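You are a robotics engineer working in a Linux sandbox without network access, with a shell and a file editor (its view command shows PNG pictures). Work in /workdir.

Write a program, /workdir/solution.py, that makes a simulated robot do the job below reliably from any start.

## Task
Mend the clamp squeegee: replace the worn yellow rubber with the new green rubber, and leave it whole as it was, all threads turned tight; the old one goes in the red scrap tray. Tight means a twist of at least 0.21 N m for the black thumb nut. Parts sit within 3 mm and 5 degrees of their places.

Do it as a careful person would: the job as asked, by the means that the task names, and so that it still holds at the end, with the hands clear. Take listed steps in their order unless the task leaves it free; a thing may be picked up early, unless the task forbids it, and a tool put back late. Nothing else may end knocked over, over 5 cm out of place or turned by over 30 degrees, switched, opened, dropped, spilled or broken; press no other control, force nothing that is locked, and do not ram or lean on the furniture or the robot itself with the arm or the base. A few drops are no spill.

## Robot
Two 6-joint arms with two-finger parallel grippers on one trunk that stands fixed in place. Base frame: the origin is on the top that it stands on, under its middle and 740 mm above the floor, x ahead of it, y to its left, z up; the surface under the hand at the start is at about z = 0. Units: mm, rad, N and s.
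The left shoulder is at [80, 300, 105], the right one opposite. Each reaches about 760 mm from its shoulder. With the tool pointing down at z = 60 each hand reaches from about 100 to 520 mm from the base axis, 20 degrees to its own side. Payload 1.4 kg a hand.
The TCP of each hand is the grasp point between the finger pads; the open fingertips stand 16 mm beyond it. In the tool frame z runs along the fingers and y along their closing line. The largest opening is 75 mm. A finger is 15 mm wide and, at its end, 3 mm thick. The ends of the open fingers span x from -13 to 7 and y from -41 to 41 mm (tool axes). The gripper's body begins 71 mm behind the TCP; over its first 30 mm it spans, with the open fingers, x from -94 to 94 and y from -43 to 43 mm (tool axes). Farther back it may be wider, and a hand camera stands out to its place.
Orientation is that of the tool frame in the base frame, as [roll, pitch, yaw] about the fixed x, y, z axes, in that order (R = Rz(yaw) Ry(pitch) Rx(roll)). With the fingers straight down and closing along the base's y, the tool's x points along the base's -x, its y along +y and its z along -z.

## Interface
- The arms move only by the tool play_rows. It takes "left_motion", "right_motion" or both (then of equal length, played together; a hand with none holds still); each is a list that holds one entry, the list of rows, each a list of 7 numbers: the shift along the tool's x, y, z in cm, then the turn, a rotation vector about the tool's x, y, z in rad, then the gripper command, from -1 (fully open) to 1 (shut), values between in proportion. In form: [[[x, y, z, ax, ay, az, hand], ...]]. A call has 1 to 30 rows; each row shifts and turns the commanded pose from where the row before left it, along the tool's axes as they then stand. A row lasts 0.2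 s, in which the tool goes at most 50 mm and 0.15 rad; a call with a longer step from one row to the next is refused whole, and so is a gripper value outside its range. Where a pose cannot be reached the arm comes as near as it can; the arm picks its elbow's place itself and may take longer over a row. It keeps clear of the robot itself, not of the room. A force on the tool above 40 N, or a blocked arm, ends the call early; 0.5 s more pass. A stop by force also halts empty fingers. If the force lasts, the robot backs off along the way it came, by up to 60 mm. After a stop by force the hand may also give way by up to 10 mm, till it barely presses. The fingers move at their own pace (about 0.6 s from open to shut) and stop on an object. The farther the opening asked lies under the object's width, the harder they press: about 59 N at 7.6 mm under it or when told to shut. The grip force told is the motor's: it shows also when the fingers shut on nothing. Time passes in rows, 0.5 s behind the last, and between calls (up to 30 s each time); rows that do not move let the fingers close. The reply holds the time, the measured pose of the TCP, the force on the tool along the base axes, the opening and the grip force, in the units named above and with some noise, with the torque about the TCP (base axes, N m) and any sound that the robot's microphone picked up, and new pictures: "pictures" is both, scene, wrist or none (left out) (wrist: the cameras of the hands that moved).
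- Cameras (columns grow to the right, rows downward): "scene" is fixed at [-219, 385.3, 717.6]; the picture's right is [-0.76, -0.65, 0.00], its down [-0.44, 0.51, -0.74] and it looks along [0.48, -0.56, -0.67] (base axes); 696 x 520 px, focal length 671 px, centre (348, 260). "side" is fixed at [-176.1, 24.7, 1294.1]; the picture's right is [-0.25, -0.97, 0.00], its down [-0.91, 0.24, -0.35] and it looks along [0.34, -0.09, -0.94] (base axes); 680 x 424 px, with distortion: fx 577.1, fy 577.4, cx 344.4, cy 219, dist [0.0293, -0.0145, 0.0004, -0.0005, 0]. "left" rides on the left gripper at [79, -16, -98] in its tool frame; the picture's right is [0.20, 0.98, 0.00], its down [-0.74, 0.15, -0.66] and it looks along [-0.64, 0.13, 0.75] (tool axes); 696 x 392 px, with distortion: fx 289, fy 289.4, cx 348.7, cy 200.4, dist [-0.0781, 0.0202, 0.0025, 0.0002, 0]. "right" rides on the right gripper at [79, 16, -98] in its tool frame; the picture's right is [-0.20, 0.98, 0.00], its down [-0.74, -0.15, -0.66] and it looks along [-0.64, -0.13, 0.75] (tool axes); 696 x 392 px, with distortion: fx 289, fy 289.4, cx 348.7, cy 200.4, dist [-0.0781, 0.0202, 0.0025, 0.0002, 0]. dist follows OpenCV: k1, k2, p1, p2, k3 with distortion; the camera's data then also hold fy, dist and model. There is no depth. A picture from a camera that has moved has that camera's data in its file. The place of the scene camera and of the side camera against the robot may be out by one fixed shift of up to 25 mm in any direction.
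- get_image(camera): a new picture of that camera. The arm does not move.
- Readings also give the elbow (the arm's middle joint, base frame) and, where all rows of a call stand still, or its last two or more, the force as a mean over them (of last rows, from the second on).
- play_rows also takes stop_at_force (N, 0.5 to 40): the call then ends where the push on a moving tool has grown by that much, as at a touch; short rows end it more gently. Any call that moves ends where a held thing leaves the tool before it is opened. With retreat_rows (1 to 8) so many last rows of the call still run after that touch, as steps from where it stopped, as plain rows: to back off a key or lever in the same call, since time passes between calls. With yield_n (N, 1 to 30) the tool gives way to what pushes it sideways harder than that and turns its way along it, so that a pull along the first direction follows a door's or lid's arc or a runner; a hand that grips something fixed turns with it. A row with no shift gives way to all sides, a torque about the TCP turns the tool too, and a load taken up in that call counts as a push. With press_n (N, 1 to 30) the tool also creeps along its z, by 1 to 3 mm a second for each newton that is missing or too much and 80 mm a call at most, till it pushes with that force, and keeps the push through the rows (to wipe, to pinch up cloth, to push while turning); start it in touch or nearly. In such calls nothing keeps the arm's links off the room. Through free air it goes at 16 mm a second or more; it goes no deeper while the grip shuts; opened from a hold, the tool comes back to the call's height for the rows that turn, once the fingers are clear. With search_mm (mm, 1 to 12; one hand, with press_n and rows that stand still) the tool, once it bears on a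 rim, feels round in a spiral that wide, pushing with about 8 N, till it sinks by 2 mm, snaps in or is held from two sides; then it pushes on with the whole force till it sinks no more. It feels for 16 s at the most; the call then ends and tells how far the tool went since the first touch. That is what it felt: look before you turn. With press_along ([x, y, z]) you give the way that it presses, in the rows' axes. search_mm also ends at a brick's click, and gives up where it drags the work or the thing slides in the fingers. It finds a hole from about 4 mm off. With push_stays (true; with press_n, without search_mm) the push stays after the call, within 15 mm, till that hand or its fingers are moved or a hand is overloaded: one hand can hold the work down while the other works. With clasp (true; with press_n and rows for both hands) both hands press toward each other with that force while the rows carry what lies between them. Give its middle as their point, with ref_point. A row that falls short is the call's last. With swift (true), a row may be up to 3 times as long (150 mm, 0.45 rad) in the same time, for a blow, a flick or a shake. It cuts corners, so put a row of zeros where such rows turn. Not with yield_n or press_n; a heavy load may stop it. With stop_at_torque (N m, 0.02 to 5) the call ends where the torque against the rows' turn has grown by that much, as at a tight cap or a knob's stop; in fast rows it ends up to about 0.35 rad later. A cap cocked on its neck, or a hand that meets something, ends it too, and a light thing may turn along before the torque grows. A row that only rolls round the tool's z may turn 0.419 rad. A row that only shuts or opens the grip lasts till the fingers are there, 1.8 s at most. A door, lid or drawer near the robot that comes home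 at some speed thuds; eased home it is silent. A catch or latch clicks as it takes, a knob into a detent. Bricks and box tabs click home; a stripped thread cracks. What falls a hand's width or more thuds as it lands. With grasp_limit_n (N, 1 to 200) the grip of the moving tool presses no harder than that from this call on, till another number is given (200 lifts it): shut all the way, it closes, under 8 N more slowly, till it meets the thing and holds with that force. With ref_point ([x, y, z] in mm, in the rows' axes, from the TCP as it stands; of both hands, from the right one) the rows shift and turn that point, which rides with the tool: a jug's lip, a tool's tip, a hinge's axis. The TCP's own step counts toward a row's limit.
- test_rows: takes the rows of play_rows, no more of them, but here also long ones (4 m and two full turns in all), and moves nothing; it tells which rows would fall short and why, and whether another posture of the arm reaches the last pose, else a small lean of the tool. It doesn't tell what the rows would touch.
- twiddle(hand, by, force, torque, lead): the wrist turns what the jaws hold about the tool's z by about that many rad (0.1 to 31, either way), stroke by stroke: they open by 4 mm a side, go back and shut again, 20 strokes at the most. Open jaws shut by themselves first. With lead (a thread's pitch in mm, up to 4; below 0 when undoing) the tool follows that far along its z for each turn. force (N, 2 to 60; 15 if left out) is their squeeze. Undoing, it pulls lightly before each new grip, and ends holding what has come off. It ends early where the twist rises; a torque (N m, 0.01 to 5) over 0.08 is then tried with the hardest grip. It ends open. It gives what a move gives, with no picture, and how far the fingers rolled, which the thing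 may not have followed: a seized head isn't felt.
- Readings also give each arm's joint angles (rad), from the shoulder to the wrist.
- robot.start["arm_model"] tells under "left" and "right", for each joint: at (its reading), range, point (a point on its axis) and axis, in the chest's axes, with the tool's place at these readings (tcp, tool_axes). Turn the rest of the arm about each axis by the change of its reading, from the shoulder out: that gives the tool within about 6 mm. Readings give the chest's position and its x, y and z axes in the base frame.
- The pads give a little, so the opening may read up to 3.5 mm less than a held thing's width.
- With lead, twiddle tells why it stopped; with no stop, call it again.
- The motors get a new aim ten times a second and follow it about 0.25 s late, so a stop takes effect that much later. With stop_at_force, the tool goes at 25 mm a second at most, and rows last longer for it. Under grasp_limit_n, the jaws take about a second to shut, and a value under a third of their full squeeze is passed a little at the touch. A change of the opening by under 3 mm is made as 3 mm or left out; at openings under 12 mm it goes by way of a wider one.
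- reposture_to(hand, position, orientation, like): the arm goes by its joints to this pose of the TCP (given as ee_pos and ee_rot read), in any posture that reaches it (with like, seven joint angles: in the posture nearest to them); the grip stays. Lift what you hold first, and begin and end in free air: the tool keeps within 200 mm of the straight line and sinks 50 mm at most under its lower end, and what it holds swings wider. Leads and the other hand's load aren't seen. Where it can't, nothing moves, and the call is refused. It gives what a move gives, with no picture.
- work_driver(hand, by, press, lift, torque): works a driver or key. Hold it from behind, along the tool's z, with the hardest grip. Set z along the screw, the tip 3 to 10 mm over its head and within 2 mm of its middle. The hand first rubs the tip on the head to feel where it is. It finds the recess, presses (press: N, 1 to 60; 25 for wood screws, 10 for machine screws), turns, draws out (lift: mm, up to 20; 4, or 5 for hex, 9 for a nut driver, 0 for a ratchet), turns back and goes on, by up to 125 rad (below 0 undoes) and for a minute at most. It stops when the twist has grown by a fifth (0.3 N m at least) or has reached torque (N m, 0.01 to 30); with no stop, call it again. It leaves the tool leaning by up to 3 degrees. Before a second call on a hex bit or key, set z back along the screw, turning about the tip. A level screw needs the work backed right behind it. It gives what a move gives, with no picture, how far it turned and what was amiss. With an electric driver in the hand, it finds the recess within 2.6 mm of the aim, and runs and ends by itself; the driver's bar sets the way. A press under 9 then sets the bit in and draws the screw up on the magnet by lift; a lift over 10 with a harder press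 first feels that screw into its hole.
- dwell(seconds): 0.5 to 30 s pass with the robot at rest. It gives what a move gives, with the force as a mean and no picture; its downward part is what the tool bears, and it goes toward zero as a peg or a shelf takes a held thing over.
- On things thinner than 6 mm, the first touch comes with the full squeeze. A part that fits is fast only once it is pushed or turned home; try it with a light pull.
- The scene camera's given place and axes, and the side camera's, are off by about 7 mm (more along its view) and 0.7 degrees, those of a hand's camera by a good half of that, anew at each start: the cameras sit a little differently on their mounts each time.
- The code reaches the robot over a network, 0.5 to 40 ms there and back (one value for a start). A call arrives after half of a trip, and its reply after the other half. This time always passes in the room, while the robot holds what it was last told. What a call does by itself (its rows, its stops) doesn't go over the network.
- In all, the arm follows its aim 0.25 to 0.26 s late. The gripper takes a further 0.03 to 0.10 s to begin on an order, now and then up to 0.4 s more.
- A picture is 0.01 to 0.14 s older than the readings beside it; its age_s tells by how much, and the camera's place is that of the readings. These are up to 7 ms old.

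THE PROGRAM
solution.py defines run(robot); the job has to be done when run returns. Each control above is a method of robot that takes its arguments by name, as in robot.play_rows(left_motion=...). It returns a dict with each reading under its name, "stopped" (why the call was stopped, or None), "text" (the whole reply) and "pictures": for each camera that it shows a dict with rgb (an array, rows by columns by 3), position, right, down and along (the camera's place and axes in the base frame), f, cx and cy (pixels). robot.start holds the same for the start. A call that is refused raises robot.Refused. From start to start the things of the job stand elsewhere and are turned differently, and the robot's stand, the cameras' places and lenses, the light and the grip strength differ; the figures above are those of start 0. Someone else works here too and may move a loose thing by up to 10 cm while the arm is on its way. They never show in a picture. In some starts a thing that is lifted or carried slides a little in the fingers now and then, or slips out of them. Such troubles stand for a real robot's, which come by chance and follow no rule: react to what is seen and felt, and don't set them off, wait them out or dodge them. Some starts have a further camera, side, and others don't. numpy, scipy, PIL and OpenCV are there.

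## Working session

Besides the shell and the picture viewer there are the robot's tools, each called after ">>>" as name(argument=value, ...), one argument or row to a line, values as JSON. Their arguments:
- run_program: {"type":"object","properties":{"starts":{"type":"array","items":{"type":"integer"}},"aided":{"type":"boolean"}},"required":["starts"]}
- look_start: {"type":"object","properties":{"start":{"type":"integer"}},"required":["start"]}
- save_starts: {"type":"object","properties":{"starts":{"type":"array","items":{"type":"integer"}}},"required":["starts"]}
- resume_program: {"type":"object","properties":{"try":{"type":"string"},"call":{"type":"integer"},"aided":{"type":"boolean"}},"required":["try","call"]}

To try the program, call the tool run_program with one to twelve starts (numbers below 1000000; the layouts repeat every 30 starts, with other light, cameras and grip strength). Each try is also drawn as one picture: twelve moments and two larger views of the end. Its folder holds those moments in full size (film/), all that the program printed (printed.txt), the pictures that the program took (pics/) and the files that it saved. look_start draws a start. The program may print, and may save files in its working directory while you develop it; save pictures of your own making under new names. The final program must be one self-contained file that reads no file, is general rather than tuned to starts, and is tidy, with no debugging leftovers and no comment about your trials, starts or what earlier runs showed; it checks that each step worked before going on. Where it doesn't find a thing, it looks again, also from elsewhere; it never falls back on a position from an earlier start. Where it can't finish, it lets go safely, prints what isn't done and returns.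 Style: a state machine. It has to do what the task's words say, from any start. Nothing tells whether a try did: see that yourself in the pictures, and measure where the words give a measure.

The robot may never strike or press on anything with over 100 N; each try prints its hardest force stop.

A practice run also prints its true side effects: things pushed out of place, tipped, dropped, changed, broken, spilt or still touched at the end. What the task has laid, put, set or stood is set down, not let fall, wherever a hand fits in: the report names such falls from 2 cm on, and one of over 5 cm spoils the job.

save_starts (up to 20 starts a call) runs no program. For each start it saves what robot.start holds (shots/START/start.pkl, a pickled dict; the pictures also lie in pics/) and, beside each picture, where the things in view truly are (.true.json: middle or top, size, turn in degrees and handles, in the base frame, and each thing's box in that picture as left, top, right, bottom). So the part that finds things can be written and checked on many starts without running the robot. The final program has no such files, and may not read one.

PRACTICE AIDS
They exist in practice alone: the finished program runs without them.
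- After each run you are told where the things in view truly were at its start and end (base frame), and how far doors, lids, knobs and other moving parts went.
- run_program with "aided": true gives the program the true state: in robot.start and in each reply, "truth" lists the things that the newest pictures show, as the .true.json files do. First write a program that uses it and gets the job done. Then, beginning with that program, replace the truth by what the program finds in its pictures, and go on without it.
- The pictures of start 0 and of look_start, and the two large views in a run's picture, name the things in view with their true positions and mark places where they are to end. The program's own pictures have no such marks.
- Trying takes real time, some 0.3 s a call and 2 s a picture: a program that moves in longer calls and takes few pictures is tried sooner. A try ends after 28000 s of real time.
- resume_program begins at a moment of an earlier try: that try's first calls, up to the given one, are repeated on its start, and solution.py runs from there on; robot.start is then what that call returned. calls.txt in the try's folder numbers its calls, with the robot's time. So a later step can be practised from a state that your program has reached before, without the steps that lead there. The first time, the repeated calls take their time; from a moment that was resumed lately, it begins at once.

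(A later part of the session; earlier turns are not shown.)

```bash
cd /workdir/dev && cat src/f_handling.py
```

```text
# ---------------------------------------------------------------- looking, picking up, setting down

GAPE, _ = GAPES = (16.0, 7.0)   # how much wider than a part the fingers open: as a rule, and in a tight spot
CLEAR_HEIGHT = 80.0   # at this height the fingertips pass over everything on the board
OUTLOOKS = {'right': [at(-45, 0, 125, 0.5), at(-70, -190, 130, 0.0), at(-110, 60, 135, 1.0), at(-120, -60, 140, 1.6)],
            'left': [at(-75, 210, 125, -1.1), at(-60, 240, 125, -0.2), at(-40, 310, 120, -1.2)]}


def above(arm, place, turns):
    """Outlooks over a place, with the wrist turned by so much."""
    x, y, _ = place[:3, 3]
    outlooks = [at(np.clip(x, -110, -20), y, 125, arm.bearing(place) + turn) for turn in turns]
    return [outlook for outlook in outlooks if arm.reaches(outlook @ DOWN, 8 * DEG)]


class Bench(Scene):
    """The two arms at the board, with the skills that all steps share."""

    def __init__(self, robot):
        super().__init__()
        self.robot = robot
        self.arms = self.right, self.left = Arm(robot, 'right'), Arm(robot, 'left')
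        self.blocked = []    # places where a part would not come to rest
        self.misgrips = []   # tool poses at which a part could not be gripped

    # ------------------------------------------------------------ the empty hand

    def use(self, arm):
        """Have the other arm out of the way."""
        self.withdraw(self.left if arm is self.right else self.right)

    def nearest_first(self, thing):
        return sorted(self.arms, key=lambda arm: norm(arm.way_to(thing.pose)))

    def withdraw(self, arm):
        if arm.is_out():
            self.travel(arm, arm.tool(joints=arm.rest))

    def travel(self, arm, goal, **options):
        """Bring the empty hand over a place, clear of everything on the way."""
        here = arm.aim()
        way_up = [raised(here, CLEAR_HEIGHT)] * 2 if here[2, 3] < CLEAR_HEIGHT - 4 else []
        arm.move(*way_up, raised(goal, CLEAR_HEIGHT), **options)

    # ------------------------------------------------------------ looking

    def look(self, arm):
        """Bring the arm's and the things' places up to date from the hand camera."""
        view = arm.view()
        for thing in self.things:
            if thing.holder:
                thing.unsettle(0.7, 0.7, 1, 0.5)
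            elif thing.seen:
                thing.unsettle(0.15, 0, 0, 0.08)
        Update.best(self, arm, view).accept()
        return view

    def find_board(self, arm):
        """Tie an arm to the board: roughly by the colours, then closely by the outlines."""
        marks = [(material, apply(thing.pose, face)) for thing in (self.board, self.handle, self.tray, self.old, self.new)
                 for material, face in thing.marks]
        for number, outlook in enumerate(OUTLOOKS[arm.side][:3] * 2):
            views = [View(picture) for camera, picture in self.robot.start['pictures'].items()
                     if number % 2 or camera in ('left', 'right')]
            rough = spot([(view, view.told_pose) for view in views], marks, (100, 550, -400, 400),
                         np.arange(-45, 46, 3) * DEG, 6.0)
            if not rough:
                continue
            arm.assume_board(rough[0])
            arm.move(outlook @ DOWN, opening=FULL_OPENING, look=True)
            if arm.calibrate_mount() < 0.55:
                continue
            view = arm.view()
            for shift in spot([(view, arm.camera())], marks, (-70, 70, -70, 70), np.arange(-10, 11) * DEG, 3.0):
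                arm.assume_board(rough[0] @ shift)
            fit = Update(self, arm, view, WIDEST)
            if fit.matches[self.board] > 0.55 and min(fit.matches[self.handle], fit.matches[self.old]) > FAIR:
                return fit.accept()
        raise Setback(f'the {arm.side} hand does not see the squeegee on its board')

    def outlooks(self, search):
        """Arms and places to look from, the nearest first, with closer looks at whatever turns up."""
        last = search.thing.pose
        for arm in self.nearest_first(search.thing):
            for outlook in sorted(above(arm, last, [0]) + OUTLOOKS[arm.side], key=lambda pose: norm((pose - last)[:3, 3])):
                yield arm, outlook
                if search.best.match > 0.55:
                    yield from product([arm], above(arm, search.best.place, (0.7, -0.7)))

    def find(self, thing):
        search = Search(self, thing)
        for arm, outlook in self.outlooks(search):
            self.use(arm)
            self.travel(arm, outlook @ DOWN, opening=FULL_OPENING, look=True)
            view = self.look(arm)
            if thing.match > GOOD:
                return
            search.add(view, arm.camera())
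            if search.is_over():
                return search.best.accept()
        thing.lost = True

    def make_sure_of(self, thing):
        self.find(thing)
        if thing.lost:
            raise Setback('is nowhere to be seen', thing)

    def track(self, arm, thing):
        """Take a look with an eye on one thing; tells whether it shows about where it was."""
        if arm.load and not arm.grips():
            raise Setback('is not in the fingers', arm.load)
        (self.handle if thing in self.riders() else thing).unsettle(0.8, 0, 0, 0.4)
        view = self.look(arm)
        if thing.match < GOOD:
            guesses = arm.tool() @ thing.slides() if thing.holder else [thing.pose]
            leeway = (3, 3, 5, 2) if thing.holder else (3, 0.3, 0.2, 3)
            best = best_first(Trial(self, [(view, arm.camera())], thing, guess, leeway) for guess in guesses)[0]
            if best.match > max(0.6, thing.match + 0.1):
                best.accept()
        return thing.seen

    def watch(self, arm, thing):
        """Insist on seeing a thing, but make do with a poor sight of it where that was a false alarm before."""
        if not self.track(arm, thing) and (thing.lost or not count_near(thing.pose, thing.alarms)):
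            thing.alarms.append(thing.pose)
            raise Setback('is not where it was', thing)

    def align(self, arm, thing, goal, tolerance):
        """Move and look in turns until the tool stands at `goal()`, which follows the thing."""
        for _ in range(5):
            arm.move(goal(), step=8, settle=True, look=True)
            if (arm.tool() - goal())[2, 3] > 5 and arm.force[2] > 3:
                raise Setback('is hemmed in', thing)
            self.watch(arm, thing)
            way = (arm.tool() - goal())[:3, 3]
            miss = max(norm(way[:2]), abs(way[2]) / 2, 60 * abs(yaw_of(arm.tool() @ inv(goal()))))
            if miss < tolerance:
                return
        if miss > tolerance + 2:
            raise Setback('cannot be lined up with', thing)

    def squeegee_rises(self, arm):
        """Whether the arm bears more than a part weighs, and its camera shows the handle off the board."""
        if arm.force[2] > -3:
            return False
        doubt = self.handle.doubt
        self.handle.unsettle(0, 3, 2.5, 0)
        fit = Update.best(self, arm, arm.view())
        self.handle.doubt = doubt
        return apply(fit.poses(fit.change)[self.handle], Strip.holes)[:, 2].max() > 3.5

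    # ------------------------------------------------------------ picking up

    def clearance(self, part, grasps, gape):
        """How much room the open hand has with each of these grasps on the part as it lies."""
        points = np.array([apply(part.pose @ grasp, hand_points(part.span(grasp) + gape)) for grasp in grasps])
        return np.minimum(self.room(part, points), points[..., 2].min(1) - min(part.bottom(), BOARD_TOP))

    def grasp_for(self, arm, part, goal):
        """The best way for the arm to hold the part where it lies, and if possible at its goal as well."""
        costs, grasps = map(np.array, zip(*part.grasps()))
        for gape in GAPES:
            costs += np.maximum(0, 1.5 - self.clearance(part, grasps, gape))
        for k, tool in enumerate(part.pose @ grasps):
            costs[k] += 0.1 * abs(arm.heading(tool) - arm.bearing(tool)) + 3 * count_near(tool, self.misgrips)
        within_reach = list(islice((grasp for grasp in grasps[np.argsort(costs)] if arm.reaches(part.pose @ grasp)), 4))
        return max(within_reach, key=lambda grasp: isinstance(part, Nut) or arm.reaches(goal @ grasp), default=None)

    def pick(self, arm, part, grasp):
        """Grip a part where it lies, with the fingers opened no wider than there is room for."""
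        if part.lost:
            raise Setback('is nowhere to be seen', part)
        gape = max(GAPES, key=lambda gape: min(1, *self.clearance(part, [grasp], gape)) + gape / 9)
        self.misgrips.append(part.pose @ grasp)
        self.use(arm)
        self.travel(arm, part.pose @ grasp @ at(z=-22), opening=part.span(grasp) + gape, look=True)
        self.watch(arm, part)
        self.align(arm, part, lambda: part.pose @ grasp @ at(z=-22), 2.5)
        self.align(arm, part, lambda: part.pose @ grasp, 1.3)
        arm.grip(0, look=True, grasp_limit_n=part.squeeze)
        self.take(arm, part)
        self.watch(arm, part)
        self.misgrips.pop()

    def fetch(self, part, goal):
        """Pick a part up with an arm that can bring it to the goal."""
        for arm in self.nearest_first(part):
            grasp = self.grasp_for(arm, part, goal)
            if grasp is not None:
                self.pick(arm, part, grasp)
                return arm
        raise Setback('is out of reach', part)

    def take(self, arm, part):
        part.pose, part.holder, arm.load = inv(arm.tool()) @ part.pose, arm, part
        part.unsettle(1, 0.5, 1, 1)
        part.conform(arm.width)
        arm.unsure += 10
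        self.jostle()

    def lift(self, arm, height):
        """Draw the held part straight up until all of it is above that height."""
        part, start = arm.load, arm.aim()
        for _ in range(4):
            if part.bottom() >= height:
                return arm.resync()
            arm.move(at(z=height - part.bottom() + 5) @ raised(arm.aim(), arm.tool()[2, 3]), step=3, free=False, look=True)
            self.track(arm, part)
            if height > STUD_TOP and self.squeegee_rises(arm):
                arm.move(start, step=3, free=False)
                raise Setback('takes the handle along', part)
        raise Setback('does not come up', part)

    # ------------------------------------------------------------ setting down

    def carry(self, arm, goal):
        """Carry the held part to above its goal, never higher than what lies beneath calls for."""
        part = arm.load
        self.lift(arm, self.floor(part, apply(part.place(), part.corners), 8) + 3)
        tools = [arm.aim(), *arm.between(arm.aim(), goal @ inv(part.pose), 10, 0.08)]
        bodies = [apply(tool @ part.pose, part.corners) for tool in tools]
        least = STUD_TOP if max(tilt_of(tool @ DOWN) for tool in tools) > 0.25 else RUBBER_TOP - 4
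        floors = ndimage.maximum_filter1d([max(least, self.floor(part, body, 8)) for body in bodies], 3)
        heights = (floors - 10 * abs(np.subtract.outer(*[np.arange(len(floors))] * 2))).max(axis=1) + 9
        arm.move(*[at(z=height - body[:, 2].min()) @ tool for height, body, tool in zip(heights, bodies, tools)], look=True)
        self.track(arm, part)

    def set_down(self, arm, goal):
        """Lower the held part until it rests at its goal, and let go."""
        part = arm.load
        overhang, body = arm.overhang(goal), apply(goal, part.corners)
        tool = at(z=overhang) @ goal @ inv(part.pose)
        arm.move(at(z=7) @ tool, step=6, free=False)
        for press in (3, 7):
            arm.move(at(z=-press) @ tool, step=2.5, free=False, look=True)
            self.track(arm, part)
            if (apply(part.place(), part.corners) - body)[:, 2].mean() < overhang + 2.5:
                return self.release(arm, body[:, 2].min())
        self.blocked.append(goal)
        raise Setback('does not come to rest', part)

    def unload(self, arm):
        part = arm.load
        part.pose, part.holder, arm.load = part.place(), None, None
        part.doubt, part.lost = part.spread(1.5, 0, 0, 1), True
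        part.conform(np.inf)
        arm.unsure += 10
        self.jostle()
        return part

    def release(self, arm, height):
        """Open, rise, and see how the part has come to lie on a floor of that height."""
        part = self.unload(arm)
        part.pose = at(*part.pose[:2, 3], height, yaw_of(part.pose))
        part.doubt = part.spread(1.5, 0, 0, 1)
        if self.on_studs(part):
            part.pose, part.doubt = self.handle.pose @ at(0, part.stud, height), part.spread(0.4, 0, 0, 0.3)
        arm.grip(arm.width + GAPE)
        if abs(arm.aim()[2, 1]) > 0.2:   # the part leans on the lower finger, which has to slide out
            arm.move(arm.aim() @ at(z=-35), step=3)
        self.travel(arm, at(*arm.aim()[:3, 3], arm.heading(arm.aim())) @ DOWN, step=10, look=True)
        self.look(arm)
        if part.match < GOOD:
            self.make_sure_of(part)

    def is_free(self, part, place, margin):
        """Whether the part has that much room on the board round a place where it has not failed to rest."""
        low, high = np.reshape(BOARD_SIZE, (2, 2)).T
        body = apply(place, part.corners)
        return (((body[:, :2] > low + 8) & (body[:, :2] < high - 8)).all()
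                and all(norm((place - other)[:2, 3]) > 40 for other in self.blocked)
                and self.floor(part, body, margin) < BOARD_TOP + 1)

    def free_place(self, arm):
        """Where to lay the load aside: near its parking, and so that the right hand can take it again."""
        part, hand = arm.load, hand_points(arm.width + GAPE)
        is_nut = isinstance(part, Nut)
        shifts = product(range(-120, 181, 15), range(-330, 331, 15), [0] if is_nut else range(-150, 181, 30))
        for (margin, ready), (x, y, turn) in product(((18, True), (8, True), (8, False)), sorted(shifts, key=norm)):
            place = at(x, y) @ part.parking @ at(yaw=turn * DEG)
            if not (self.right.is_handy(place) and self.is_free(part, place, margin)):
                continue
            if ready and part is self.new and not self.right.reaches(place @ part.grasp):
                continue
            for goal in part.set_on(place):
                if arm.reaches_with_load(goal) and self.room(part, apply(goal @ inv(part.pose), hand)) > 5:
                    return goal
        raise Setback(f'there is no room for the {part.name}')

    def park(self, part):
        """Lay a part on a free place of the board, minding what has been moved there meanwhile."""
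        arm = part.holder or self.fetch(part, part.parking)
        for _ in range(3):
            goal = self.free_place(arm)
            self.carry(arm, goal)
            for thing in self.things:
                if thing.lost and isinstance(thing, Part) and not thing.holder:
                    trial = Search(self, thing).add(arm.view(), arm.camera())
                    if trial.match > GOOD:
                        trial.accept()
            if self.is_free(part, goal, 4):
                break
        self.set_down(arm, goal)
        self.blocked.clear()
```

```bash
cd /workdir/dev && cat src/g_job.py
```

```text
# ---------------------------------------------------------------- the job

LEAD = 1 / (2 * np.pi)   # how far the studs' thread moves a nut per radian
HALF_STROKE = 1.65       # the wrist turns a nut from this far on one side of its middle to the other
NUT_OPENING = 40.0
TWIST_WANTED, TWIST_ENOUGH = 0.35, 0.27   # N m; both leave a margin over the 0.21 asked for
FEELERS = [(0, 0), (0, -2), (0, 2), (1.7, -1), (-1.7, 1), (1.7, 1), (-1.7, -1), (0, -4), (0, 4)]   # round a stud
MOST_SETBACKS = 8        # in any one state


class State(Enum):
    SURVEY = 'find the squeegee'
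    UNDO_RIGHT_NUT = 'take off the right nut'
    UNDO_LEFT_NUT = 'take off the left nut'
    REMOVE_BAR = 'lift off the clamp bar'
    SCRAP_OLD = 'lay the worn rubber in the scrap tray'
    FIT_NEW = 'put the new rubber on the studs'
    FIT_BAR = 'put the clamp bar back'
    START_RIGHT_NUT = 'start the right nut'
    START_LEFT_NUT = 'start the left nut'
    TIGHTEN_LEFT_NUT = 'tighten the left nut'
    TIGHTEN_RIGHT_NUT = 'tighten the right nut'
    INSPECT = 'check the mended squeegee'
    DONE = 'done'
    RECOVER = 'empty the hands'
    GIVE_UP = 'let go and report'
    FAILED = 'failed'


STEPS = list(State)[:list(State).index(State.DONE) + 1]


class Job(Bench):
    """The state machine. Each step starts from where the things are, so it can be tried again."""

    def __init__(self, robot):
        super().__init__(robot)
        self.state = self.interrupted = State.SURVEY
        self.setbacks = dict.fromkeys(State, 0)

    def step(self):
        right_nut, left_nut = self.nuts
        action, *arguments = {
            State.SURVEY: (self.survey,),
            State.UNDO_RIGHT_NUT: (self.remove_nut, right_nut),
            State.UNDO_LEFT_NUT: (self.remove_nut, left_nut),
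            State.REMOVE_BAR: (self.clear_away, self.bar),
            State.SCRAP_OLD: (self.scrap_old,),
            State.FIT_NEW: (self.fit_strip, self.new, PLATE_TOP),
            State.FIT_BAR: (self.fit_strip, self.bar, RUBBER_TOP),
            State.START_RIGHT_NUT: (self.start_nut, right_nut),
            State.START_LEFT_NUT: (self.start_nut, left_nut),
            State.TIGHTEN_LEFT_NUT: (self.tighten_nut, left_nut),
            State.TIGHTEN_RIGHT_NUT: (self.tighten_nut, right_nut),
            State.INSPECT: (self.inspect,),
            State.RECOVER: (self.recover,),
            State.GIVE_UP: (self.give_up,)}[self.state]
        try:
            if self.state in STEPS:
                self.interrupted = self.state
                self.find_lost_things()
            self.state = action(*arguments) or STEPS[STEPS.index(self.state) + 1]
        except (Setback, self.robot.Refused) as setback:
            print(f'Setback ({self.state.value}): {setback}')
            if getattr(setback, 'thing', None):
                setback.thing.lost = True
            self.setbacks[self.interrupted] += 1
            self.state = State.RECOVER if self.setbacks[self.interrupted] <= MOST_SETBACKS else State.GIVE_UP

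    # ------------------------------------------------------------ setbacks

    def find_lost_things(self):
        for thing in self.things:
            if thing.lost and thing is not self.board and self.state is not State.SURVEY:
                self.find(thing)

    def open_and_rise(self, arm):
        """Let go where the hand is, after lowering its load onto whatever lies beneath."""
        part = arm.load
        if part:
            gap = part.bottom() - self.floor(part, apply(part.place(), part.corners), 1)
            if arm.grips() and gap > 0:
                arm.move(at(z=-gap) @ arm.tool(), step=4, free=False)
            self.unload(arm)
        if arm.width < NUT_OPENING - 2 or arm.opening == 0:
            arm.grip(max(NUT_OPENING, arm.width + GAPE))
        self.jostle()
        for _ in range(3):
            arm.unsure += 100
            arm.move(raised(arm.tool(), CLEAR_HEIGHT), step=8, settle=True)
            if arm.tool()[2, 3] > CLEAR_HEIGHT - 6:
                return
        raise Setback(f'the {arm.side} hand does not come free')

    def empty_hand(self, arm):
        if arm.load and arm.grips() and not self.on_studs(arm.load):
            with suppress(Setback):
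                return self.park(arm.load)
        if arm.is_out():
            self.open_and_rise(arm)

    def recover(self):
        for arm in self.arms:
            self.empty_hand(arm)
        return self.interrupted

    def give_up(self):
        for arm, action in product(self.arms, (self.empty_hand, self.open_and_rise, self.withdraw)):
            try:
                action(arm)
            except (Setback, self.robot.Refused) as setback:
                print(f'Setback ({self.state.value}): {setback}')
        print('Not done: ' + '; '.join(state.value for state in STEPS[STEPS.index(self.interrupted):-1]))
        return State.FAILED

    # ------------------------------------------------------------ turning nuts

    def over_nut(self, nut, turn):
        return at(*nut.pose[:3, 3], self.right.bearing(nut.pose) + turn) @ nut.grasp

    def reach_nut(self, nut):
        """Bring the open fingers round a nut on its stud."""
        arm = self.right
        self.use(arm)
        self.travel(arm, self.over_nut(nut, 0), opening=NUT_OPENING + 4, look=True)
        nut.unsettle(0.3, 1, 0, 0)
        self.watch(arm, nut)
        self.align(arm, nut, lambda: self.over_nut(nut, 0), 1.1)

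    def grip_nut(self, nut, turn, look):
        """Open, wind the wrist back to that turn and grip the nut anew."""
        arm = self.right
        arm.grip(NUT_OPENING)
        arm.move(*[self.over_nut(nut, share * turn) for share in (0, 0.5, 1)], turn=0.36, swift=True, free=False, look=look)
        if look:
            self.jostle()
            nut.unsettle(0, 0.5, 0, 0)
            self.watch(arm, nut)
        off = (arm.tool() - self.over_nut(nut, turn))[:3, 3]
        if (norm(off) if look else -off[2]) > 2.2:   # any lower, and the fingers might grip the bar
            self.align(arm, nut, lambda: self.over_nut(nut, turn), 1.1)
        arm.grip(0, grasp_limit_n=nut.squeeze)
        if abs(arm.width - nut.span(nut.grasp)) > 3:
            raise Setback('is not in the fingers', nut)

    def turn_nut(self, nut, angle, rate, **options):
        """Turn the gripped nut about its axis, following the thread; tells why it stopped early, if so."""
        arm = self.right
        grasp = inv(nut.pose) if nut.holder else nut.grasp
        arc = [arm.aim() @ inv(grasp) @ at(z=LEAD * turn, yaw=turn) @ grasp
               for turn in np.linspace(0, angle, 2 + int(abs(angle) / rate))[1:]]
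        return arm.move(*arc, turn=0.4, swift=True, free=False, rest=2, **options)

    def comes_off(self):
        """Pull at the gripped nut, too lightly to lift the squeegee; tells whether it followed alone."""
        arm = self.right
        height = arm.tool()[2, 3]
        start = at(z=height - arm.aim()[2, 3]) @ arm.aim()
        arm.move(at(z=8) @ start, free=False, rest=2)
        if arm.tool()[2, 3] > height + 4.2:
            arm.move(at(z=12) @ start, free=False, look=True)
            if not self.squeegee_rises(arm):
                return True
        arm.move(start, step=5, free=False)
        return False

    def unscrew(self, nut):
        arm = self.right
        self.reach_nut(nut)
        for stroke in range(20):
            self.grip_nut(nut, -HALF_STROKE, look=stroke % 3 == 2)
            self.turn_nut(nut, 2 * HALF_STROKE, 0.3)
            nut.pose[2, 3] = min(nut.pose[2, 3] + LEAD * 2 * HALF_STROKE, STUD_TOP - 2)
            if nut.pose[2, 3] > BAR_TOP + 4:
                on_stud = nut.pose
                nut.pose = at(*(arm.tool() @ inv(nut.grasp))[:2, 3], on_stud[2, 3])
                self.take(arm, nut)
                if self.comes_off():
                    return
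                self.unload(arm)
                nut.pose, nut.doubt = on_stud, nut.spread(0.3, 0.5, 0, 0)
        raise Setback('does not come off', nut)

    def wrench(self, nut, idle):
        """Tighten in small steps until the twist suffices or the fingers slip; returns the most felt."""
        arm, felt, most = self.right, [0.0, 0.0], 0.0
        self.grip_nut(nut, 0.7, look=False)
        for _ in range(24):
            self.turn_nut(nut, -0.06, 0.1)
            felt.append(arm.twist - idle)
            most = max(most, np.median(felt[-3:]))
            if most >= TWIST_WANTED or norm((arm.aim() - arm.tool())[:2, 3]) > 4:
                break
        return most

    # ------------------------------------------------------------ taking apart

    def survey(self):
        for arm in (self.left, self.right):
            self.use(arm)
            self.find_board(arm)

    def clear_away(self, part):
        """Lay a part aside unless it is out of the way of the work on the handle already."""
        work = footprint(apply(self.handle.pose, rectangle(-45, 100, -110, 110, 0)), 1)
        if part.holder or cv2.intersectConvexConvex(work, footprint(apply(part.pose, part.corners), 1))[0] > 0:
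            self.park(part)

    def remove_nut(self, nut):
        if self.on_studs(nut):
            self.unscrew(nut)
        if nut.holder or not nut.lost:   # one that has fallen out of sight may show once the bar is off
            self.clear_away(nut)

    def in_tray(self, part):
        corners = apply(inv(self.tray.pose) @ part.pose, part.corners)
        return not part.lost and bool((abs(corners) < [53, 123, 20]).all())

    def scrap_old(self):
        arm, old, tray = self.right, self.old, self.tray
        self.make_sure_of(tray)
        if self.in_tray(old):
            return
        places = [old.resting(tray.pose @ at(yaw=yaw), *apply(tray.pose, (0, 0, TRAY_FLOOR))) for yaw in (0, np.pi)]
        self.pick_to_fit(old, places[0])
        goal = max((goal for place in places for goal in old.set_on(place)), key=arm.reaches_with_load)
        self.carry(arm, goal)
        if tray.lost or not arm.reaches_with_load(goal):
            raise Setback('is not under the hand', tray)
        self.set_down(arm, goal)
        if not self.in_tray(old):
            raise Setback('does not lie in the tray', old)

    # ------------------------------------------------------------ putting together

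    def seated(self, part, height):
        return not part.lost and self.on_studs(part) and apply(part.place(), part.holes)[:, 2].max() < height + 2.5

    def pick_to_fit(self, part, goal):
        """Take a part in the right hand as its goal needs it, after laying it down anew as often as needed."""
        arm = self.right
        for _ in range(5):
            if part is self.bar and np.cos(yaw_of(part.pose @ part.grasp @ DOWN) - arm.bearing(part.pose)) < -0.3:
                part.pose = part.pose @ at(yaw=np.pi)   # its ends are alike
            grasp = self.grasp_for(arm, part, goal) if arm.is_handy(part.pose) else None
            if grasp is not None and (part is self.old or part.can_be_fitted_with(grasp)):
                return self.pick(arm, part, grasp)
            self.park(part)
        raise Setback('cannot be gripped for fitting', part)

    def thread_strip(self, part):
        """Bring the held rubber or bar onto both studs, feeling round for them where it misses."""
        arm = self.right
        self.carry(arm, self.handle.pose @ at(-45, -35))   # from here the plate's corner shows
        self.watch(arm, self.handle)
        self.carry(arm, self.handle.pose)
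        for x, y in FEELERS:
            self.align(arm, part, lambda: self.handle.pose @ at(x, y, STUD_TOP + 5) @ inv(part.pose), 0.7)
            arm.move(self.handle.pose @ at(x, y, STUD_TOP - 7) @ inv(part.pose), step=1.5, free=False, look=True)
            self.watch(arm, part)
            if self.seated(part, STUD_TOP - 5):
                return
            self.lift(arm, STUD_TOP + 1)
        raise Setback('does not go on the studs', part)

    def fit_strip(self, part, height):
        """Thread the rubber or the bar onto the studs and lower it to its seat."""
        arm = self.right
        if self.seated(part, height):
            return
        for other in (*self.nuts, self.bar):
            if other is not part:
                self.clear_away(other)
        self.pick_to_fit(part, self.handle.pose @ at(z=height))
        if not self.on_studs(part):
            self.thread_strip(part)
        for shake in (False, True):
            arm.move(self.handle.pose @ at(z=height - 4) @ inv(part.pose), step=2, settle=shake, free=False, look=True)
            self.jostle()
            self.watch(arm, part)
            if self.seated(part, height + 2):
                self.release(arm, height)
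                break
        else:
            self.lift(arm, STUD_TOP + 2)
        if part.holder or not self.seated(part, height):
            raise Setback('does not reach its seat', part)

    def start_nut(self, nut):
        """Set a nut on its stud and turn it until the thread holds it."""
        arm = self.right

        def over(x, y, z, turn=HALF_STROKE):
            place = self.handle.pose @ at(x, nut.stud + y, z)
            return at(*place[:3, 3], arm.bearing(place) + turn + yaw_of(DOWN @ nut.pose)) @ inv(nut.pose)

        if self.on_studs(nut):
            return
        self.pick_to_fit(nut, self.handle.pose)
        self.carry(arm, over(0, 0, STUD_TOP, 0) @ nut.pose)
        for x, y in FEELERS[:7]:
            if tilt_of(DOWN @ nut.pose) > 12 * DEG:
                raise Setback('is askew in the fingers', nut)
            arm.move(over(x, y, STUD_TOP + 6))
            self.align(arm, nut, lambda: over(x, y, STUD_TOP + 4), 0.8)
            arm.move(over(x, y, STUD_TOP - 6), step=1.5, free=False)
            self.turn_nut(nut, -2 * HALF_STROKE, 0.2, look=True)
            self.jostle()
            self.watch(arm, nut)
            if not self.comes_off():
                return self.release(arm, min(nut.bottom(), STUD_TOP - 2))
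        raise Setback('does not take the thread', nut)

    def tighten_nut(self, nut):
        """Run a nut down in long strokes until it bears, then turn it on slowly by the twist felt."""
        arm, idle = self.right, [0.0]
        self.start_nut(nut)
        self.reach_nut(nut)
        for stroke in range(22):
            self.grip_nut(nut, HALF_STROKE, look=stroke % 3 == 2)
            rate = 0.3 if nut.pose[2, 3] > BAR_TOP + 1.8 else 0.15
            stopped = self.turn_nut(nut, -2 * HALF_STROKE, rate, stop_at_torque=0.2)
            nut.pose = raised(at(z=-LEAD * 2 * HALF_STROKE) @ nut.pose, BAR_TOP)
            if not stopped:
                idle.append(arm.twist)
                continue
            self.open_and_rise(arm)
            self.reach_nut(nut)
            twist = self.wrench(nut, np.median(idle)) if self.seated(nut, BAR_TOP) else 0
            if twist >= TWIST_ENOUGH:
                print(f'The {nut.name} is tight at {twist:.2f} N m.')
                return self.open_and_rise(arm)
        raise Setback('does not get tight', nut)

    def inspect(self):
        for part, height in ((self.new, PLATE_TOP), (self.bar, RUBBER_TOP), *[(nut, BAR_TOP) for nut in self.nuts]):
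            self.make_sure_of(part)
            if not self.seated(part, height):
                raise Setback('is not in its place', part)
        self.make_sure_of(self.old)
        self.scrap_old()
        for arm in self.arms:
            self.withdraw(arm)
        print('The squeegee is mended.')


def run(robot):
    job = Job(robot)
    while job.state not in (State.DONE, State.FAILED):
        job.step()
```

```bash
cd /workdir/dev && for f in build.sh hooks.py off.py x3.py t_sv.py t_reg.py t_ep.py mk_ep.py t_v.py ed.py; do echo "=== $f"; cat $f; done
```

```text
=== build.sh
#!/bin/bash
# usage: build.sh [RESUME_PKL] [UNTIL] [extra.py]
cd /workdir/dev
cat src/[a-z]_*.py dbg.py > core.py
( cat src/[a-z]_*.py dbg.py hooks.py $3; echo "RESUME='$1'; UNTIL='$2'; QUIET=${QUIET:-0}" ) > ../solution.py
python3 -m pyflakes ../solution.py 2>/dev/null | head; python3 -c "import ast;ast.parse(open('/workdir/solution.py').read())"
=== hooks.py
import sys, types, traceback, builtins
LOG = open('log.txt', 'w')
def print(*a):
    builtins.print(*a, file=LOG, flush=True)
    if str(a[0]).startswith(('Setback', 'The ', 'Not done', 'END')): builtins.print(f'c{NCALL[0]}', *a)
_accept, _play, _rises, _taccept, _add = Update.accept, Arm.play, Bench.squeegee_rises, Trial.accept, Search.add
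LAST = [None]
def callers(skip=('fit', 'look', 'watch', 'move', 'play', 'play2', 'grip', 'step', 'run', 'main', '<lambda>', 'callers', 'work')):
    return '/'.join([f.name for f in traceback.extract_stack() if f.filename.endswith('solution.py') and f.name not in skip][-2:])
def accept(self):
    arm = LAST[0] = self.arm
    prior = dict(errors=arm.errors, doubt=arm.doubt, sighted_at=arm.sighted_at, things={t.name: (t.pose, t.doubt) for t in self.scene.things})
    image = overlay(self); _accept(self); n = snap(self, arm, prior, image)
    print(f'  #{n}', ps(arm.tool(), 1), ms(self), 's%.0f' % self.strain,
          ('load' + ps(arm.load.place()) + ' in' + ps(arm.load.grasp @ arm.load.pose) + ' H' + ps(self.scene.handle.pose)) if arm.load else '')
    if ORIGIN: print('     T', true_places())
def taccept(self):
    _taccept(self); print(f'  #{snap(self, LAST[0], None, overlay(self))} try', ms(self), ps(self.place))
def add(self, view, camera):
    b = _add(self, view, camera); print('  try lead', ms(b), ps(b.place)); return b
def rises(self, arm):
    out = _rises(self, arm)
    if arm.force[2] <= -3: print('  RISES', [out])
    return out
Update.accept, Trial.accept, Search.add = accept, taccept, add
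def play(self, commands, *a, **k):
    out = _play(self, commands, *a, **k); r = self.reply; s = self.side
    print(f"{r['time_s']:.0f} c{NCALL[0]} {s[0]} {callers()}", ps(self.tool(), 1), 'd', ps(inv(self.aim() @ DOWN) @ self.tool(), 1), 'F', np.round(r.get(s + '_mean force', self.force), 1), 'Mz', r[s + '_moment'][2], 'w', self.width, r[s + '_grasp_force'],
          'STOP ' + str(out) if out else '', ' '.join(f'{k}={v}' for k, v in r.items() if 'sound' in k or 'heard' in k))
    return out
Arm.play, Bench.squeegee_rises = play, rises
NCALL, TRUTH, ORIGIN = [0], [[]], []
def true_places():
    if not ORIGIN: return ''
    return ' '.join('%s(%.0f %.0f %.0f y%.0f t%.0f)' % (t['name'][:4], *apply(inv(ORIGIN[0]), t['centre']), t['yaw'] + 90 - yaw_of(ORIGIN[0]) / DEG, t['tilt']) for t in TRUTH[0] if 'centre' in t and 'board' not in t['name'] and 'leaf' not in t['name'])
class Counting:
    def __init__(s, robot): s.r = robot; s.start = robot.start; s.Refused = robot.Refused
    def __getattr__(s, name):
        f = getattr(s.r, name)
        def g(**k):
            NCALL[0] += 1; r = f(**k)
            if r.get('truth'): TRUTH[0] = r['truth']
            odd = [l for l in r['text'].split('\n') if ('sound' in l or 'heard' in l or 'short' in l) and 'truth' not in l]
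            if odd: print('   TEXT', odd)
            return r
        return g
def attach(job, robot): job.robot = job.left.robot = job.right.robot = robot
_step = Job.step
def step(self):
    robot = self.robot; attach(self, None); pickle.dump((self, NCALL[0], robot.start), open(f'cp_{NCALL[0]:03d}_{self.state.name}.pkl', 'wb')); attach(self, robot)
    print('=====', self.state.name, 'call', NCALL[0])
    if self.state.name == UNTIL: raise SystemExit
    return _step(self)
Job.step = step
def upgrade(job, robot):
    fresh = Job(robot)
    for a, b in [(job, fresh), *zip(job.arms, fresh.arms)]:
        for k, v in b.__dict__.items(): a.__dict__.setdefault(k, v)
    for a, b in zip(job.things, fresh.things):
        a.__dict__ = {**b.__dict__, **{k: a.__dict__[k] for k in ('pose', 'holder', 'match', 'lost', 'doubt')}}
    job.setbacks = dict.fromkeys(State, 0)
def run(robot):
    m = types.ModuleType(__name__); m.__dict__.update(globals()); sys.modules[__name__] = m
    robot = Counting(robot)
    if RESUME:
        job, NCALL[0], robot.start = pickle.load(open(RESUME, 'rb')); attach(job, robot); upgrade(job, robot)
    else: job = Job(robot)
    ORIGIN.extend(at(*t['centre'][:2], 0, (t['yaw'] + 90) * DEG) for t in robot.start.get('truth', []) if t['name'] == 'clamp bar')
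    try: main(job)
    except SystemExit: pass
    finally: LOG.flush()
def main(job):
    while job.state not in (State.DONE, State.FAILED): job.step()
    print('END', job.state.name, {k.name: v for k, v in job.setbacks.items() if v})
=== off.py
from core import *
from scipy.optimize import least_squares
from mont import mont
class Fake:
    def __init__(s,n): s.start=pickle.load(open(f'/workdir/shots/{n%30}/start.pkl','rb'))
_f={}
def state(run,i,prior=False):
    f=pickle.load(open(f'/workdir/runs/{run}/fit/{i:03d}.pkl','rb'))
    n=int(run.split('start')[1].split('_')[0])%30
    n=n if n<20 else 0
    if n not in _f: _f[n]=Fake(n)
    J=Job(_f[n]); A=getattr(J,f['side']); A.joints,A.errors,A.mount,A.width=f['joints'],f['errors'].copy(),f['mount'],f['width']; A.plan=A.sighted_at=A.joints
    A.reply=dict(pictures={f['side']:f['pic']}); A.doubt=np.diag((A.ERROR_DRIFT*2+1e-4)**2)
    for t in J.things:
        P,held,m=f['things'][t.name]; t.pose=P
        if held: t.holder=A; A.load=t; t.pose=inv(A.tool())@P; t.doubt=t.spread(1,1,1,1); t.conform(A.width)
    if prior:
        p=f['prior']; A.errors,A.doubt,A.sighted_at=p['errors'],p['doubt'],p['sighted_at']
        for t in J.things: t.pose,t.doubt=p['things'][t.name]
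    return J,A,A.view()
def rays(v,U):
    K=np.array([[v.focal[0],0,v.centre[0]],[0,v.focal[1],v.centre[1]],[0,0,1]])
    n=cv2.undistortPointsIter(np.array(U,float).reshape(-1,1,2),K,np.array(v.dist,float),None,None,(3,30,1e-9)).reshape(-1,2);return np.c_[n,np.ones(len(n))]

def crop(fit,thing,r=45,s=4):
    im=overlay(fit,s); c=fit.view.project(apply(fit.in_camera(fit.change)[thing],thing.corners.mean(0)))
    im=cv2.copyMakeBorder(im,r*s,r*s,r*s,r*s,cv2.BORDER_CONSTANT); x,y=np.int32(np.clip(c,0,fit.view.size-1)*s)
    im=im[y:y+2*r*s,x:x+2*r*s].copy(); cv2.putText(im,'%.2f'%fit.matches[thing],(4,16),0,.55,(255,255,255),2); return im
def sheet(ims,cols=5):
    ims=list(ims)+[np.zeros_like(ims[0])]*(-len(ims)%cols)
    cv2.imwrite('/workdir/tmp/m.png',np.vstack([np.hstack(ims[i:i+cols]) for i in range(0,len(ims),cols)])[...,::-1])
=== x3.py
# random deliberate drops
SEED, CHANCE = 3, {"bar": 0.7, "new": 0.6, "old": 0.5, "n0": 0.5, "n1": 0.5}
RNG, JOB, DONE = [None], [None], set()
_play2 = Arm.play
def play2(self, commands, *a, **k):
    stack = [f.name for f in traceback.extract_stack()]
    if self.load and stack[-3] == 'carry':
        name = SHORT[self.load.name]; key = (JOB[0].interrupted, self.side, name)
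        chance = CHANCE[name] * (0.55 if 'thread_strip' in stack else 1)
        if key not in DONE and RNG[0].random() < chance:
            DONE.add(key); m = int(RNG[0].integers(1, max(2, min(len(commands) - 1, 22))))
            _play2(self, commands[:m], rest=0); _play2(self, commands[m:m + 1], opening=self.width + 14, rest=2); _play2(self, [], opening=3, look=True)
            print('The DROP', name, m, len(commands), ps(self.tool(), 1), [x for x in true_places().replace(') ', ')|').split('|') if x[:3] == {'old': 'wor', 'new': 'new', 'bar': 'cla'}.get(name, 'bla')])
            return 'the held thing left the tool'
    return _play2(self, commands, *a, **k)
Arm.play = play2
def main(job):
    JOB[0] = job; RNG[0] = np.random.default_rng([SEED, int(job.robot.start['pictures']['left']['rgb'].sum())])
    while job.state not in (State.DONE, State.FAILED): job.step()
    print('END', job.state.name, {k.name: v for k, v in job.setbacks.items() if v})
=== t_sv.py
from off import *
import json,glob,sys
def pic(run,name):
    p=json.load(open(f'/workdir/runs/{run}/pics/{name}.json')); p['rgb']=cv2.imread(f'/workdir/runs/{run}/pics/{name}.png')[...,::-1].copy(); return p
run='028_start94'
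J,A,v=state(run,4)
told=inv(A.chain.forward(A.joints))@v.told_pose
good=A.errors.copy(); gm=A.mount.copy()
for name in ['004','005','007','008','010','011','019','020','022']:
    p=pic(run,name+'_right'); A.reply=dict(pictures=dict(right=p)); A.width=75.
    A.joints=A.chain.inverse(View(p).told_pose@inv(told),A.joints); A.sighted_at=A.joints; A.mount=told
    c=A.calibrate_mount(); v=A.view()
    A.assume_board(at(*good[6:]))
    f=Update(J,A,v,WIDEST)
    print(name,'mount %.2f'%c,to_twist(inv(gm)@A.mount)*U6,ms(f))
p=pic(run,'004_right')['rgb'].astype(float)
for nm,(x,y) in dict(wood=(400,60),wood2=(150,150),mat=(160,205),mat2=(440,290),finger=(240,260),finger2=(500,260),bar=(330,160),brown=(330,215),red=(50,100),green=(640,225),yel=(300,105)).items():
    c=p[y-2:y+3,x-2:x+3].mean((0,1)); g=c[1]+4; r,b=np.log((c[0]+4)/g),np.log((c[2]+4)/g)
    print(nm,c.round(),'r %.2f b %.2f ruddy %.2f light %.2f'%(r,b,r+.45*b,g/160),{m:round(float(looks_like(c,m,160)),2) for m in ('wood','mat','black','metal','brown','red','green','yellow') if looks_like(c,m,160)>0})
=== t_reg.py
# re-fit recorded looks from their priors
from off import *
import glob,sys,re
from multiprocessing import Pool
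cv2.setNumThreads(1)
def one(run):
    out=[]; L=open(f'/workdir/runs/{run}/log.txt').read().split('Setback')[0]
    ids=[int(m) for m in re.findall(r'  #(\d+) \(',L)]
    for i in ids:
        if i<2 or i%3: continue
        J,A,v=state(run,i,True); rec=pickle.load(open(f'/workdir/runs/{run}/fit/{i:03d}.pkl','rb'))
        fit=Update.best(J,A,v); fit.accept()
        for t,f in zip(J.things,fit.fitting):
            if len(f)<60: continue
            out.append((run,i,SHORT[t.name],rec['things'][t.name][2],fit.matches[t],norm((t.place()-rec['things'][t.name][0])[:3,3]),norm((A.tool()-t.place())[:2,3])))
    return out
runs=[r.split('/')[-1] for r in sorted(glob.glob(f'/workdir/runs/{sys.argv[1]}_*'))]
R=sum(Pool(2).map(one,runs),[]); pickle.dump(R,open('/workdir/tmp/reg.pkl','wb'))
for n in ('old','new','T','bar','H','n0','n1'):
    r=[x for x in R if x[2]==n and x[6]<(70 if n=='H' else 40)]; a=np.array([x[3:] for x in r])
    print(n,len(r),'was',np.percentile(a[:,0],[0,5,25,50]),'now',np.percentile(a[:,1],[0,5,25,50]),'moved',np.percentile(a[:,2],[50,95,100]))
    print('   ',[(x[0][4:],x[1],round(float(x[4]),2)) for x in sorted(r,key=lambda x:x[4])[:6]])
=== t_ep.py
from off import *
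import sys,time
from multiprocessing import Pool
cv2.setNumThreads(1)
EP=pickle.load(open('/workdir/tmp/ep.pkl','rb'))
def one(k,N=6,keep=False):
    e=EP[k]; S=None; out=[]; t0=time.time(); trials=[]
    for i,T in list(zip(e['ids'],e['T']))[:N]:
        J,A,v=state(e['run'],i)
        if S is None: t={SHORT[t.name]:t for t in J.things}[e['thing']]; S=Search(J,t)
        b=S.add(v,A.tool()@A.mount); T=T or [x for x in e['T'] if x][0]; trials.append(b)
        tilt=tilt_of(b.place)/DEG; dt=tilt-T[4]
        if isinstance(t,Strip): dt=min(tilt,180-tilt)-min(T[4],180-T[4])
        out.append((b.match,norm(((b.place@t.middle)[:3,3]-T[:3])*[1,1,e['thing']!='T']),dt))
    return trials if keep else (k,out,(time.time()-t0)/len(out))
if __name__=='__main__':
    if sys.argv[1]=='show':
        ims=[]
        for a in sys.argv[2:]:
            k,n=map(int,a.split(':')); b=one(k,n,True)[-1]; print(k,ms(b),ps(b.place),EP[k]['T'][0])
            for j,(v,c) in enumerate(b.sights):
                if isinstance(b.thing,Nut):
                    s,r=4,36; im=cv2.copyMakeBorder(overlay(b,s,j),r*s,r*s,r*s,r*s,0); x,y=np.int32(np.clip(v.project(apply(inv(c)@b.place,(0,0,10))),0,v.size-1)*s); ims.append(im[y:y+2*r*s,x:x+2*r*s])
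                else: ims.append(overlay(b,1,j))
        sheet(ims,5 if isinstance(b.thing,Nut) else 2); sys.exit()
    ks=[k for k,e in enumerate(EP) if e['thing'] in sys.argv[1:] or str(k) in sys.argv[1:]]
    R=Pool(2).map(one,ks,1); n=0
    for k,out,t in R:
        if any(m<0.7 or d>4 or abs(a)>8 for m,d,a in out): n+=1; print(k,EP[k]['thing'],' | '.join('%.2f %.0f %.0f°'%o for o in out))
    print(n,'of',len(R),'time %.1f'%np.mean([r[2] for r in R]))
=== mk_ep.py
# episodes of searches: views and truth
import re,glob,pickle,numpy as np
NAME={'old':'worn','new':'new ','bar':'clam','n0':'blac','n1':'blac','T':'red '}
EP=[]
for r in sorted(glob.glob('/workdir/runs/0*')):
    run=r.split('/')[-1]
    if int(run[:3])<18: continue
    try: L=open(r+'/log.txt').read().split('\n')
    except: continue
    cur=None; w=0; T=''
    for i,l in enumerate(L+['=====']):
        m=re.match(r'\d+ c\d+ . (\S+) .* w (\S+) ',l)
        if m: w=float(m[2]) if 'travel' in m[1] else 0
        if (m and w<70) or l.startswith('====='):
            if cur and cur['thing']: EP.append(cur)
            cur=None
        m=re.match(r'  #(\d+) \(',l)
        if m and w>70:
            cur=cur or dict(run=run,ids=[],thing=None,T=[]); cur['ids'].append(int(m[1])); cur['T'].append(L[i+1])
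        m=re.match(r'  #(\d+) try (\w+):',l)
        if m and cur and not cur['thing']: cur['thing']=m[2]
out=[]
for e in [e for e in EP if e['thing']!='H' and not (e['run']=='024_start68' and e['ids'][0]>150)]:
    rec=pickle.load(open(f"/workdir/runs/{e['run']}/fit/{e['ids'][0]:03d}.pkl",'rb')); tr=[]
    for T in e['T']:
        c=[[float(x) for x in re.findall(r'-?[\d.]+',x)] for x in re.findall(NAME[e['thing']]+r'\(([^)]*)\)',T)]
        if e['thing'] in('n0','n1'):
            o=rec['things']['left nut' if e['thing']=='n0' else 'right nut'][0][:2,3]; c=[x for x in c if np.hypot(*(x[:2]-o))>8]
        tr.append(c[0] if c else None)
    e['T']=tr
    if any(tr): out.append(e)
pickle.dump(out,open('/workdir/tmp/ep.pkl','wb'))
for k,e in enumerate(out): print(k,e['run'],e['thing'],len(e['ids']),e['ids'][0],[x for x in e['T'] if x][0],end=' | ' if k%2==0 else '\n')
=== t_v.py
from off import *
import sys
run=sys.argv[1]; which=sys.argv[2]; ims=[]; raw=[]
for i in map(int,sys.argv[3:]):
    J,A,v=state(run,i); t=[t for t in J.things if SHORT[t.name]==which][0]
    f=Update(J,A,v,(2.5,)); ims.append(crop(f,t,42,4))
    c=v.project(apply(f.in_camera(f.change)[t],t.corners.mean(0))); r=42
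    im=cv2.copyMakeBorder(np.uint8(np.clip(255*(v.rgb/255)**0.6,0,255)),r,r,r,r,0); x,y=np.int32(c); im=cv2.resize(im[y:y+2*r,x:x+2*r],None,fx=4,fy=4,interpolation=cv2.INTER_CUBIC); cv2.putText(im,str(i),(4,16),0,.55,(255,0,255),2); raw.append(im)
n=5; out=[]
for k in range(0,len(ims),n): out+=raw[k:k+n]+[raw[0]*0]*(n-len(raw[k:k+n]))+ims[k:k+n]+[raw[0]*0]*(n-len(raw[k:k+n]))
sheet(out,n)
=== ed.py
def sub(f,a,b):
    f='/workdir/dev/src/'+[x for x in __import__('os').listdir('/workdir/dev/src') if x.startswith(f+'_')][0]
    s=open(f).read(); assert s.count(a)==1,(f,a,s.count(a)); open(f,'w').write(s.replace(a,b))
```

```bash
cd /workdir/dev && cat t_cast.py dbg.py brief.sh; ls /workdir/runs | tr '\n' ' ' | tail -c 1500
```

```text
from off import *
import glob
def rb(c):
    g=c[...,1]+4; return np.stack([np.log((c[...,0]+4)/g),np.log((c[...,2]+4)/g),g/160],-1)
def face(J,A,v,thing,x0,x1,y0,y1,z,n=25):
    P=np.array([(x,y,z) for x in np.linspace(x0,x1,n) for y in np.linspace(y0,y1,n)])
    q=apply(inv(A.camera())@thing.pose,P); px=v.project(q)[None]; ok=v.sees(px)[0]&(q[:,2]>20)&(abs(q[:,0]/q[:,2])<1.5)&(abs(q[:,1]/q[:,2])<1)
    return np.median(rb(v.colours(px)[0][ok]),0) if ok.sum()>10 else np.full(3,np.nan)
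rows=[];seen=set()
for d in sorted(glob.glob('/workdir/runs/0[12]*_start*')):
    run=d.split('/')[-1]; n=run.split('start')[1]
    if n in seen or not os.path.exists(d+'/log.txt') or not open(d+'/log.txt').read(30).startswith('===== SURVEY'): continue
    seen.add(n); done=set()
    for i in range(6):
        try: J,A,v=state(run,i)
        except Exception as e: break
        if A.side in done: continue
        done.add(A.side)
        v.rgb=A.reply['pictures'][A.side]['rgb'].astype(np.float32)
        fing=np.median(rb(cv2.blur(v.rgb,(5,5))[cv2.erode(v.hidden,np.ones((15,15),np.uint8))>0]),0)
        w=face(J,A,v,J.board,-150,-45,-200,290,9); m=face(J,A,v,J.board,126,150,-300,300,0); br=face(J,A,v,J.handle,58,80,-90,90,38); g=face(J,A,v,J.new,-30,10,-90,90,9); bar=face(J,A,v,J.bar,-10,10,-35,35,12)
        rows.append(np.r_[w,fing,m,br,g,bar]); print(run,A.side[0],'wood',w,'fing',fing,'mat',m,'brown',br,'green',g)
np.save('/workdir/tmp/cast.npy',rows)
R=np.array(rows); np.set_printoptions(precision=3)
print(len(R)); print('mean',np.nanmean(R,0)); print('std ',np.nanstd(R,0))
for nm,k in (('wood',0),('fing',3)):
    D=R.reshape(len(R),-1,3).copy(); D[...,2]=np.log(D[...,2]); D=D-D[:,k//3:k//3+1]; print('rel',nm,np.nanstd(D,0).ravel())

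# ---- development hooks
import pickle, os, time, copy
np.set_printoptions(precision=2, suppress=True, linewidth=220)
U6 = np.array([1, 1, 1, 1 / DEG, 1 / DEG, 1 / DEG])
FITS = []
SHORT = {'board': 'B', 'handle': 'H', 'scrap tray': 'T', 'worn rubber': 'old', 'new rubber': 'new', 'clamp bar': 'bar', 'right nut': 'n0', 'left nut': 'n1'}
def ps(T, tool=False):
    T = T @ DOWN if tool else T
    if tilt_of(T) > 2.6: return '(%.1f %.1f %.1f | upside %.0f)' % (*T[:3, 3], tilt_of(T) / DEG)
    e = to_twist(at(yaw=-yaw_of(T)) @ T)[3:] / DEG
    return '(%.1f %.1f %.1f | %.1f %.1f %.1f)' % (*T[:3, 3], e[0], e[1], yaw_of(T) / DEG)
def ms(fit):
    if isinstance(fit, Trial): return f"{SHORT[fit.thing.name]}:{fit.match:.2f} {np.round(fit.matches, 2)} m{fit.merit:.2f}"
    return ' '.join(f"{SHORT[t.name]}:{m:.2f}{'!' if t in fit.missed and m <= FAIR else ''}" for (t, m), f in zip(fit.matches.items(), fit.fitting) if len(f) >= 24)
def overlay(fit, s=1.25, k=-1):
    trial = isinstance(fit, Trial); view = fit.sights[k][0] if trial else fit.view
    im = cv2.resize(np.clip(view.rgb * np.where(view.hidden > 0, 0.8, 1)[..., None], 0, 255).astype(np.uint8), None, fx=s, fy=s, interpolation=cv2.INTER_CUBIC)
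    parts = list(zip(fit.edges, fit.linearise(fit.change), fit.fitting))
    for f, (miss, _), fitting in [parts[k]] if trial else parts:
        for u, n, w, e, ok in zip(f[1], f[2], f[3], miss, fitting):
            p = u + n * e
            cv2.circle(im, tuple(np.int32((p + .5) * s)), 0 if w == 0 else 1, (0, 255, 255) if w == 0 else (0, 0, 255) if ok else (255, 0, 255), -1)
    return im
def snap(fit, arm, prior, image):
    n = len(FITS); FITS.append(None)
    os.makedirs('fit', exist_ok=True)
    pickle.dump(dict(side=arm.side, pic=arm.reply['pictures'][arm.side], tool=arm.tool(), mount=arm.mount, width=arm.width, prior=prior,
                     joints=arm.joints, errors=arm.errors, things={t.name: (t.place(), bool(t.holder), t.match) for t in fit.scene.things}), open(f'fit/{n:03d}.pkl', 'wb'))
    cv2.imwrite(f'fit/{n:03d}.jpg', image[..., ::-1], [1, 92])
    return n
#!/bin/bash
# brief.sh RUN FROM TO THING : compact log
awk -v a=" c$2 " -v b=" c$3 " 'index($0,a){p=1} p{print} index($0,b){exit}' /workdir/runs/$1/log.txt | python3 -c "
import sys,re
last=''; o=''
for l in sys.stdin:
    l=l.rstrip()
    if l.startswith('     T'):
        t=' '.join(re.findall(r'(?:$4)[^(]*(\([^)]*\))',l))
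        if t!=last: o+=' T'+t
        last=t
    elif re.match(r'\d+ c',l):
        m=re.match(r'\d+ (c\d+ . \S+ \([^)]*\)) d \(([^|]*)\|.*F (\[.*\]) Mz \S+ w (\S+) \S+(.*)',l); o+='\n'+re.sub(r'\.\d','',m[1])+' w'+m[4]+m[5][:40]
    elif ' try ' in l: o+=' |'+l
    elif 'RISES' in l: o+=' R'+re.search(r'\[.*\]',l)[0]
    elif l.startswith('  #'): o+=' '+l.split()[0]+' '+' '.join(re.findall(r'(?:$5):\S+|\S+!',l))+''.join(re.sub(r'\.\d','',x) for x in re.findall(r' load\([^)]*\)',l))
    else: o+='\n'+l[:150]
print(o)"
002_start0 003_start0 003_start1 003_start11 003_start2 004_start0 005_start0 005_start11 006_start0 007_start0 008_start0 008_start3 009_start3 010_start3 011_start3 012_start3 013_start0 013_start1 013_start11 013_start2 013_start4 013_start7 014_start2 014_start4 015_start2 015_start4 016_start4 017_start4 018_start10 018_start12 018_start13 018_start5 018_start6 018_start7 018_start8 018_start9 019_start8 020_start14 020_start15 020_start16 020_start17 020_start18 020_start30 020_start31 020_start33 020_start39 020_start40 020_start41 020_start42 021_start17 022_start17 023_start19 023_start32 023_start34 023_start35 023_start36 023_start37 023_start38 023_start39 023_start43 023_start44 023_start45 023_start47 024_start60 024_start61 024_start62 024_start63 024_start64 024_start65 024_start66 024_start67 024_start68 024_start69 024_start70 024_start71 025_start65 026_start70 027_start72 027_start73 027_start74 027_start75 027_start76 027_start77 027_start78 027_start79 027_start90 027_start91 027_start92 027_start93 028_start100 028_start101 028_start102 028_start103 028_start104 028_start105 028_start94 028_start95 028_start96 028_start97 028_start98 028_start99 
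```

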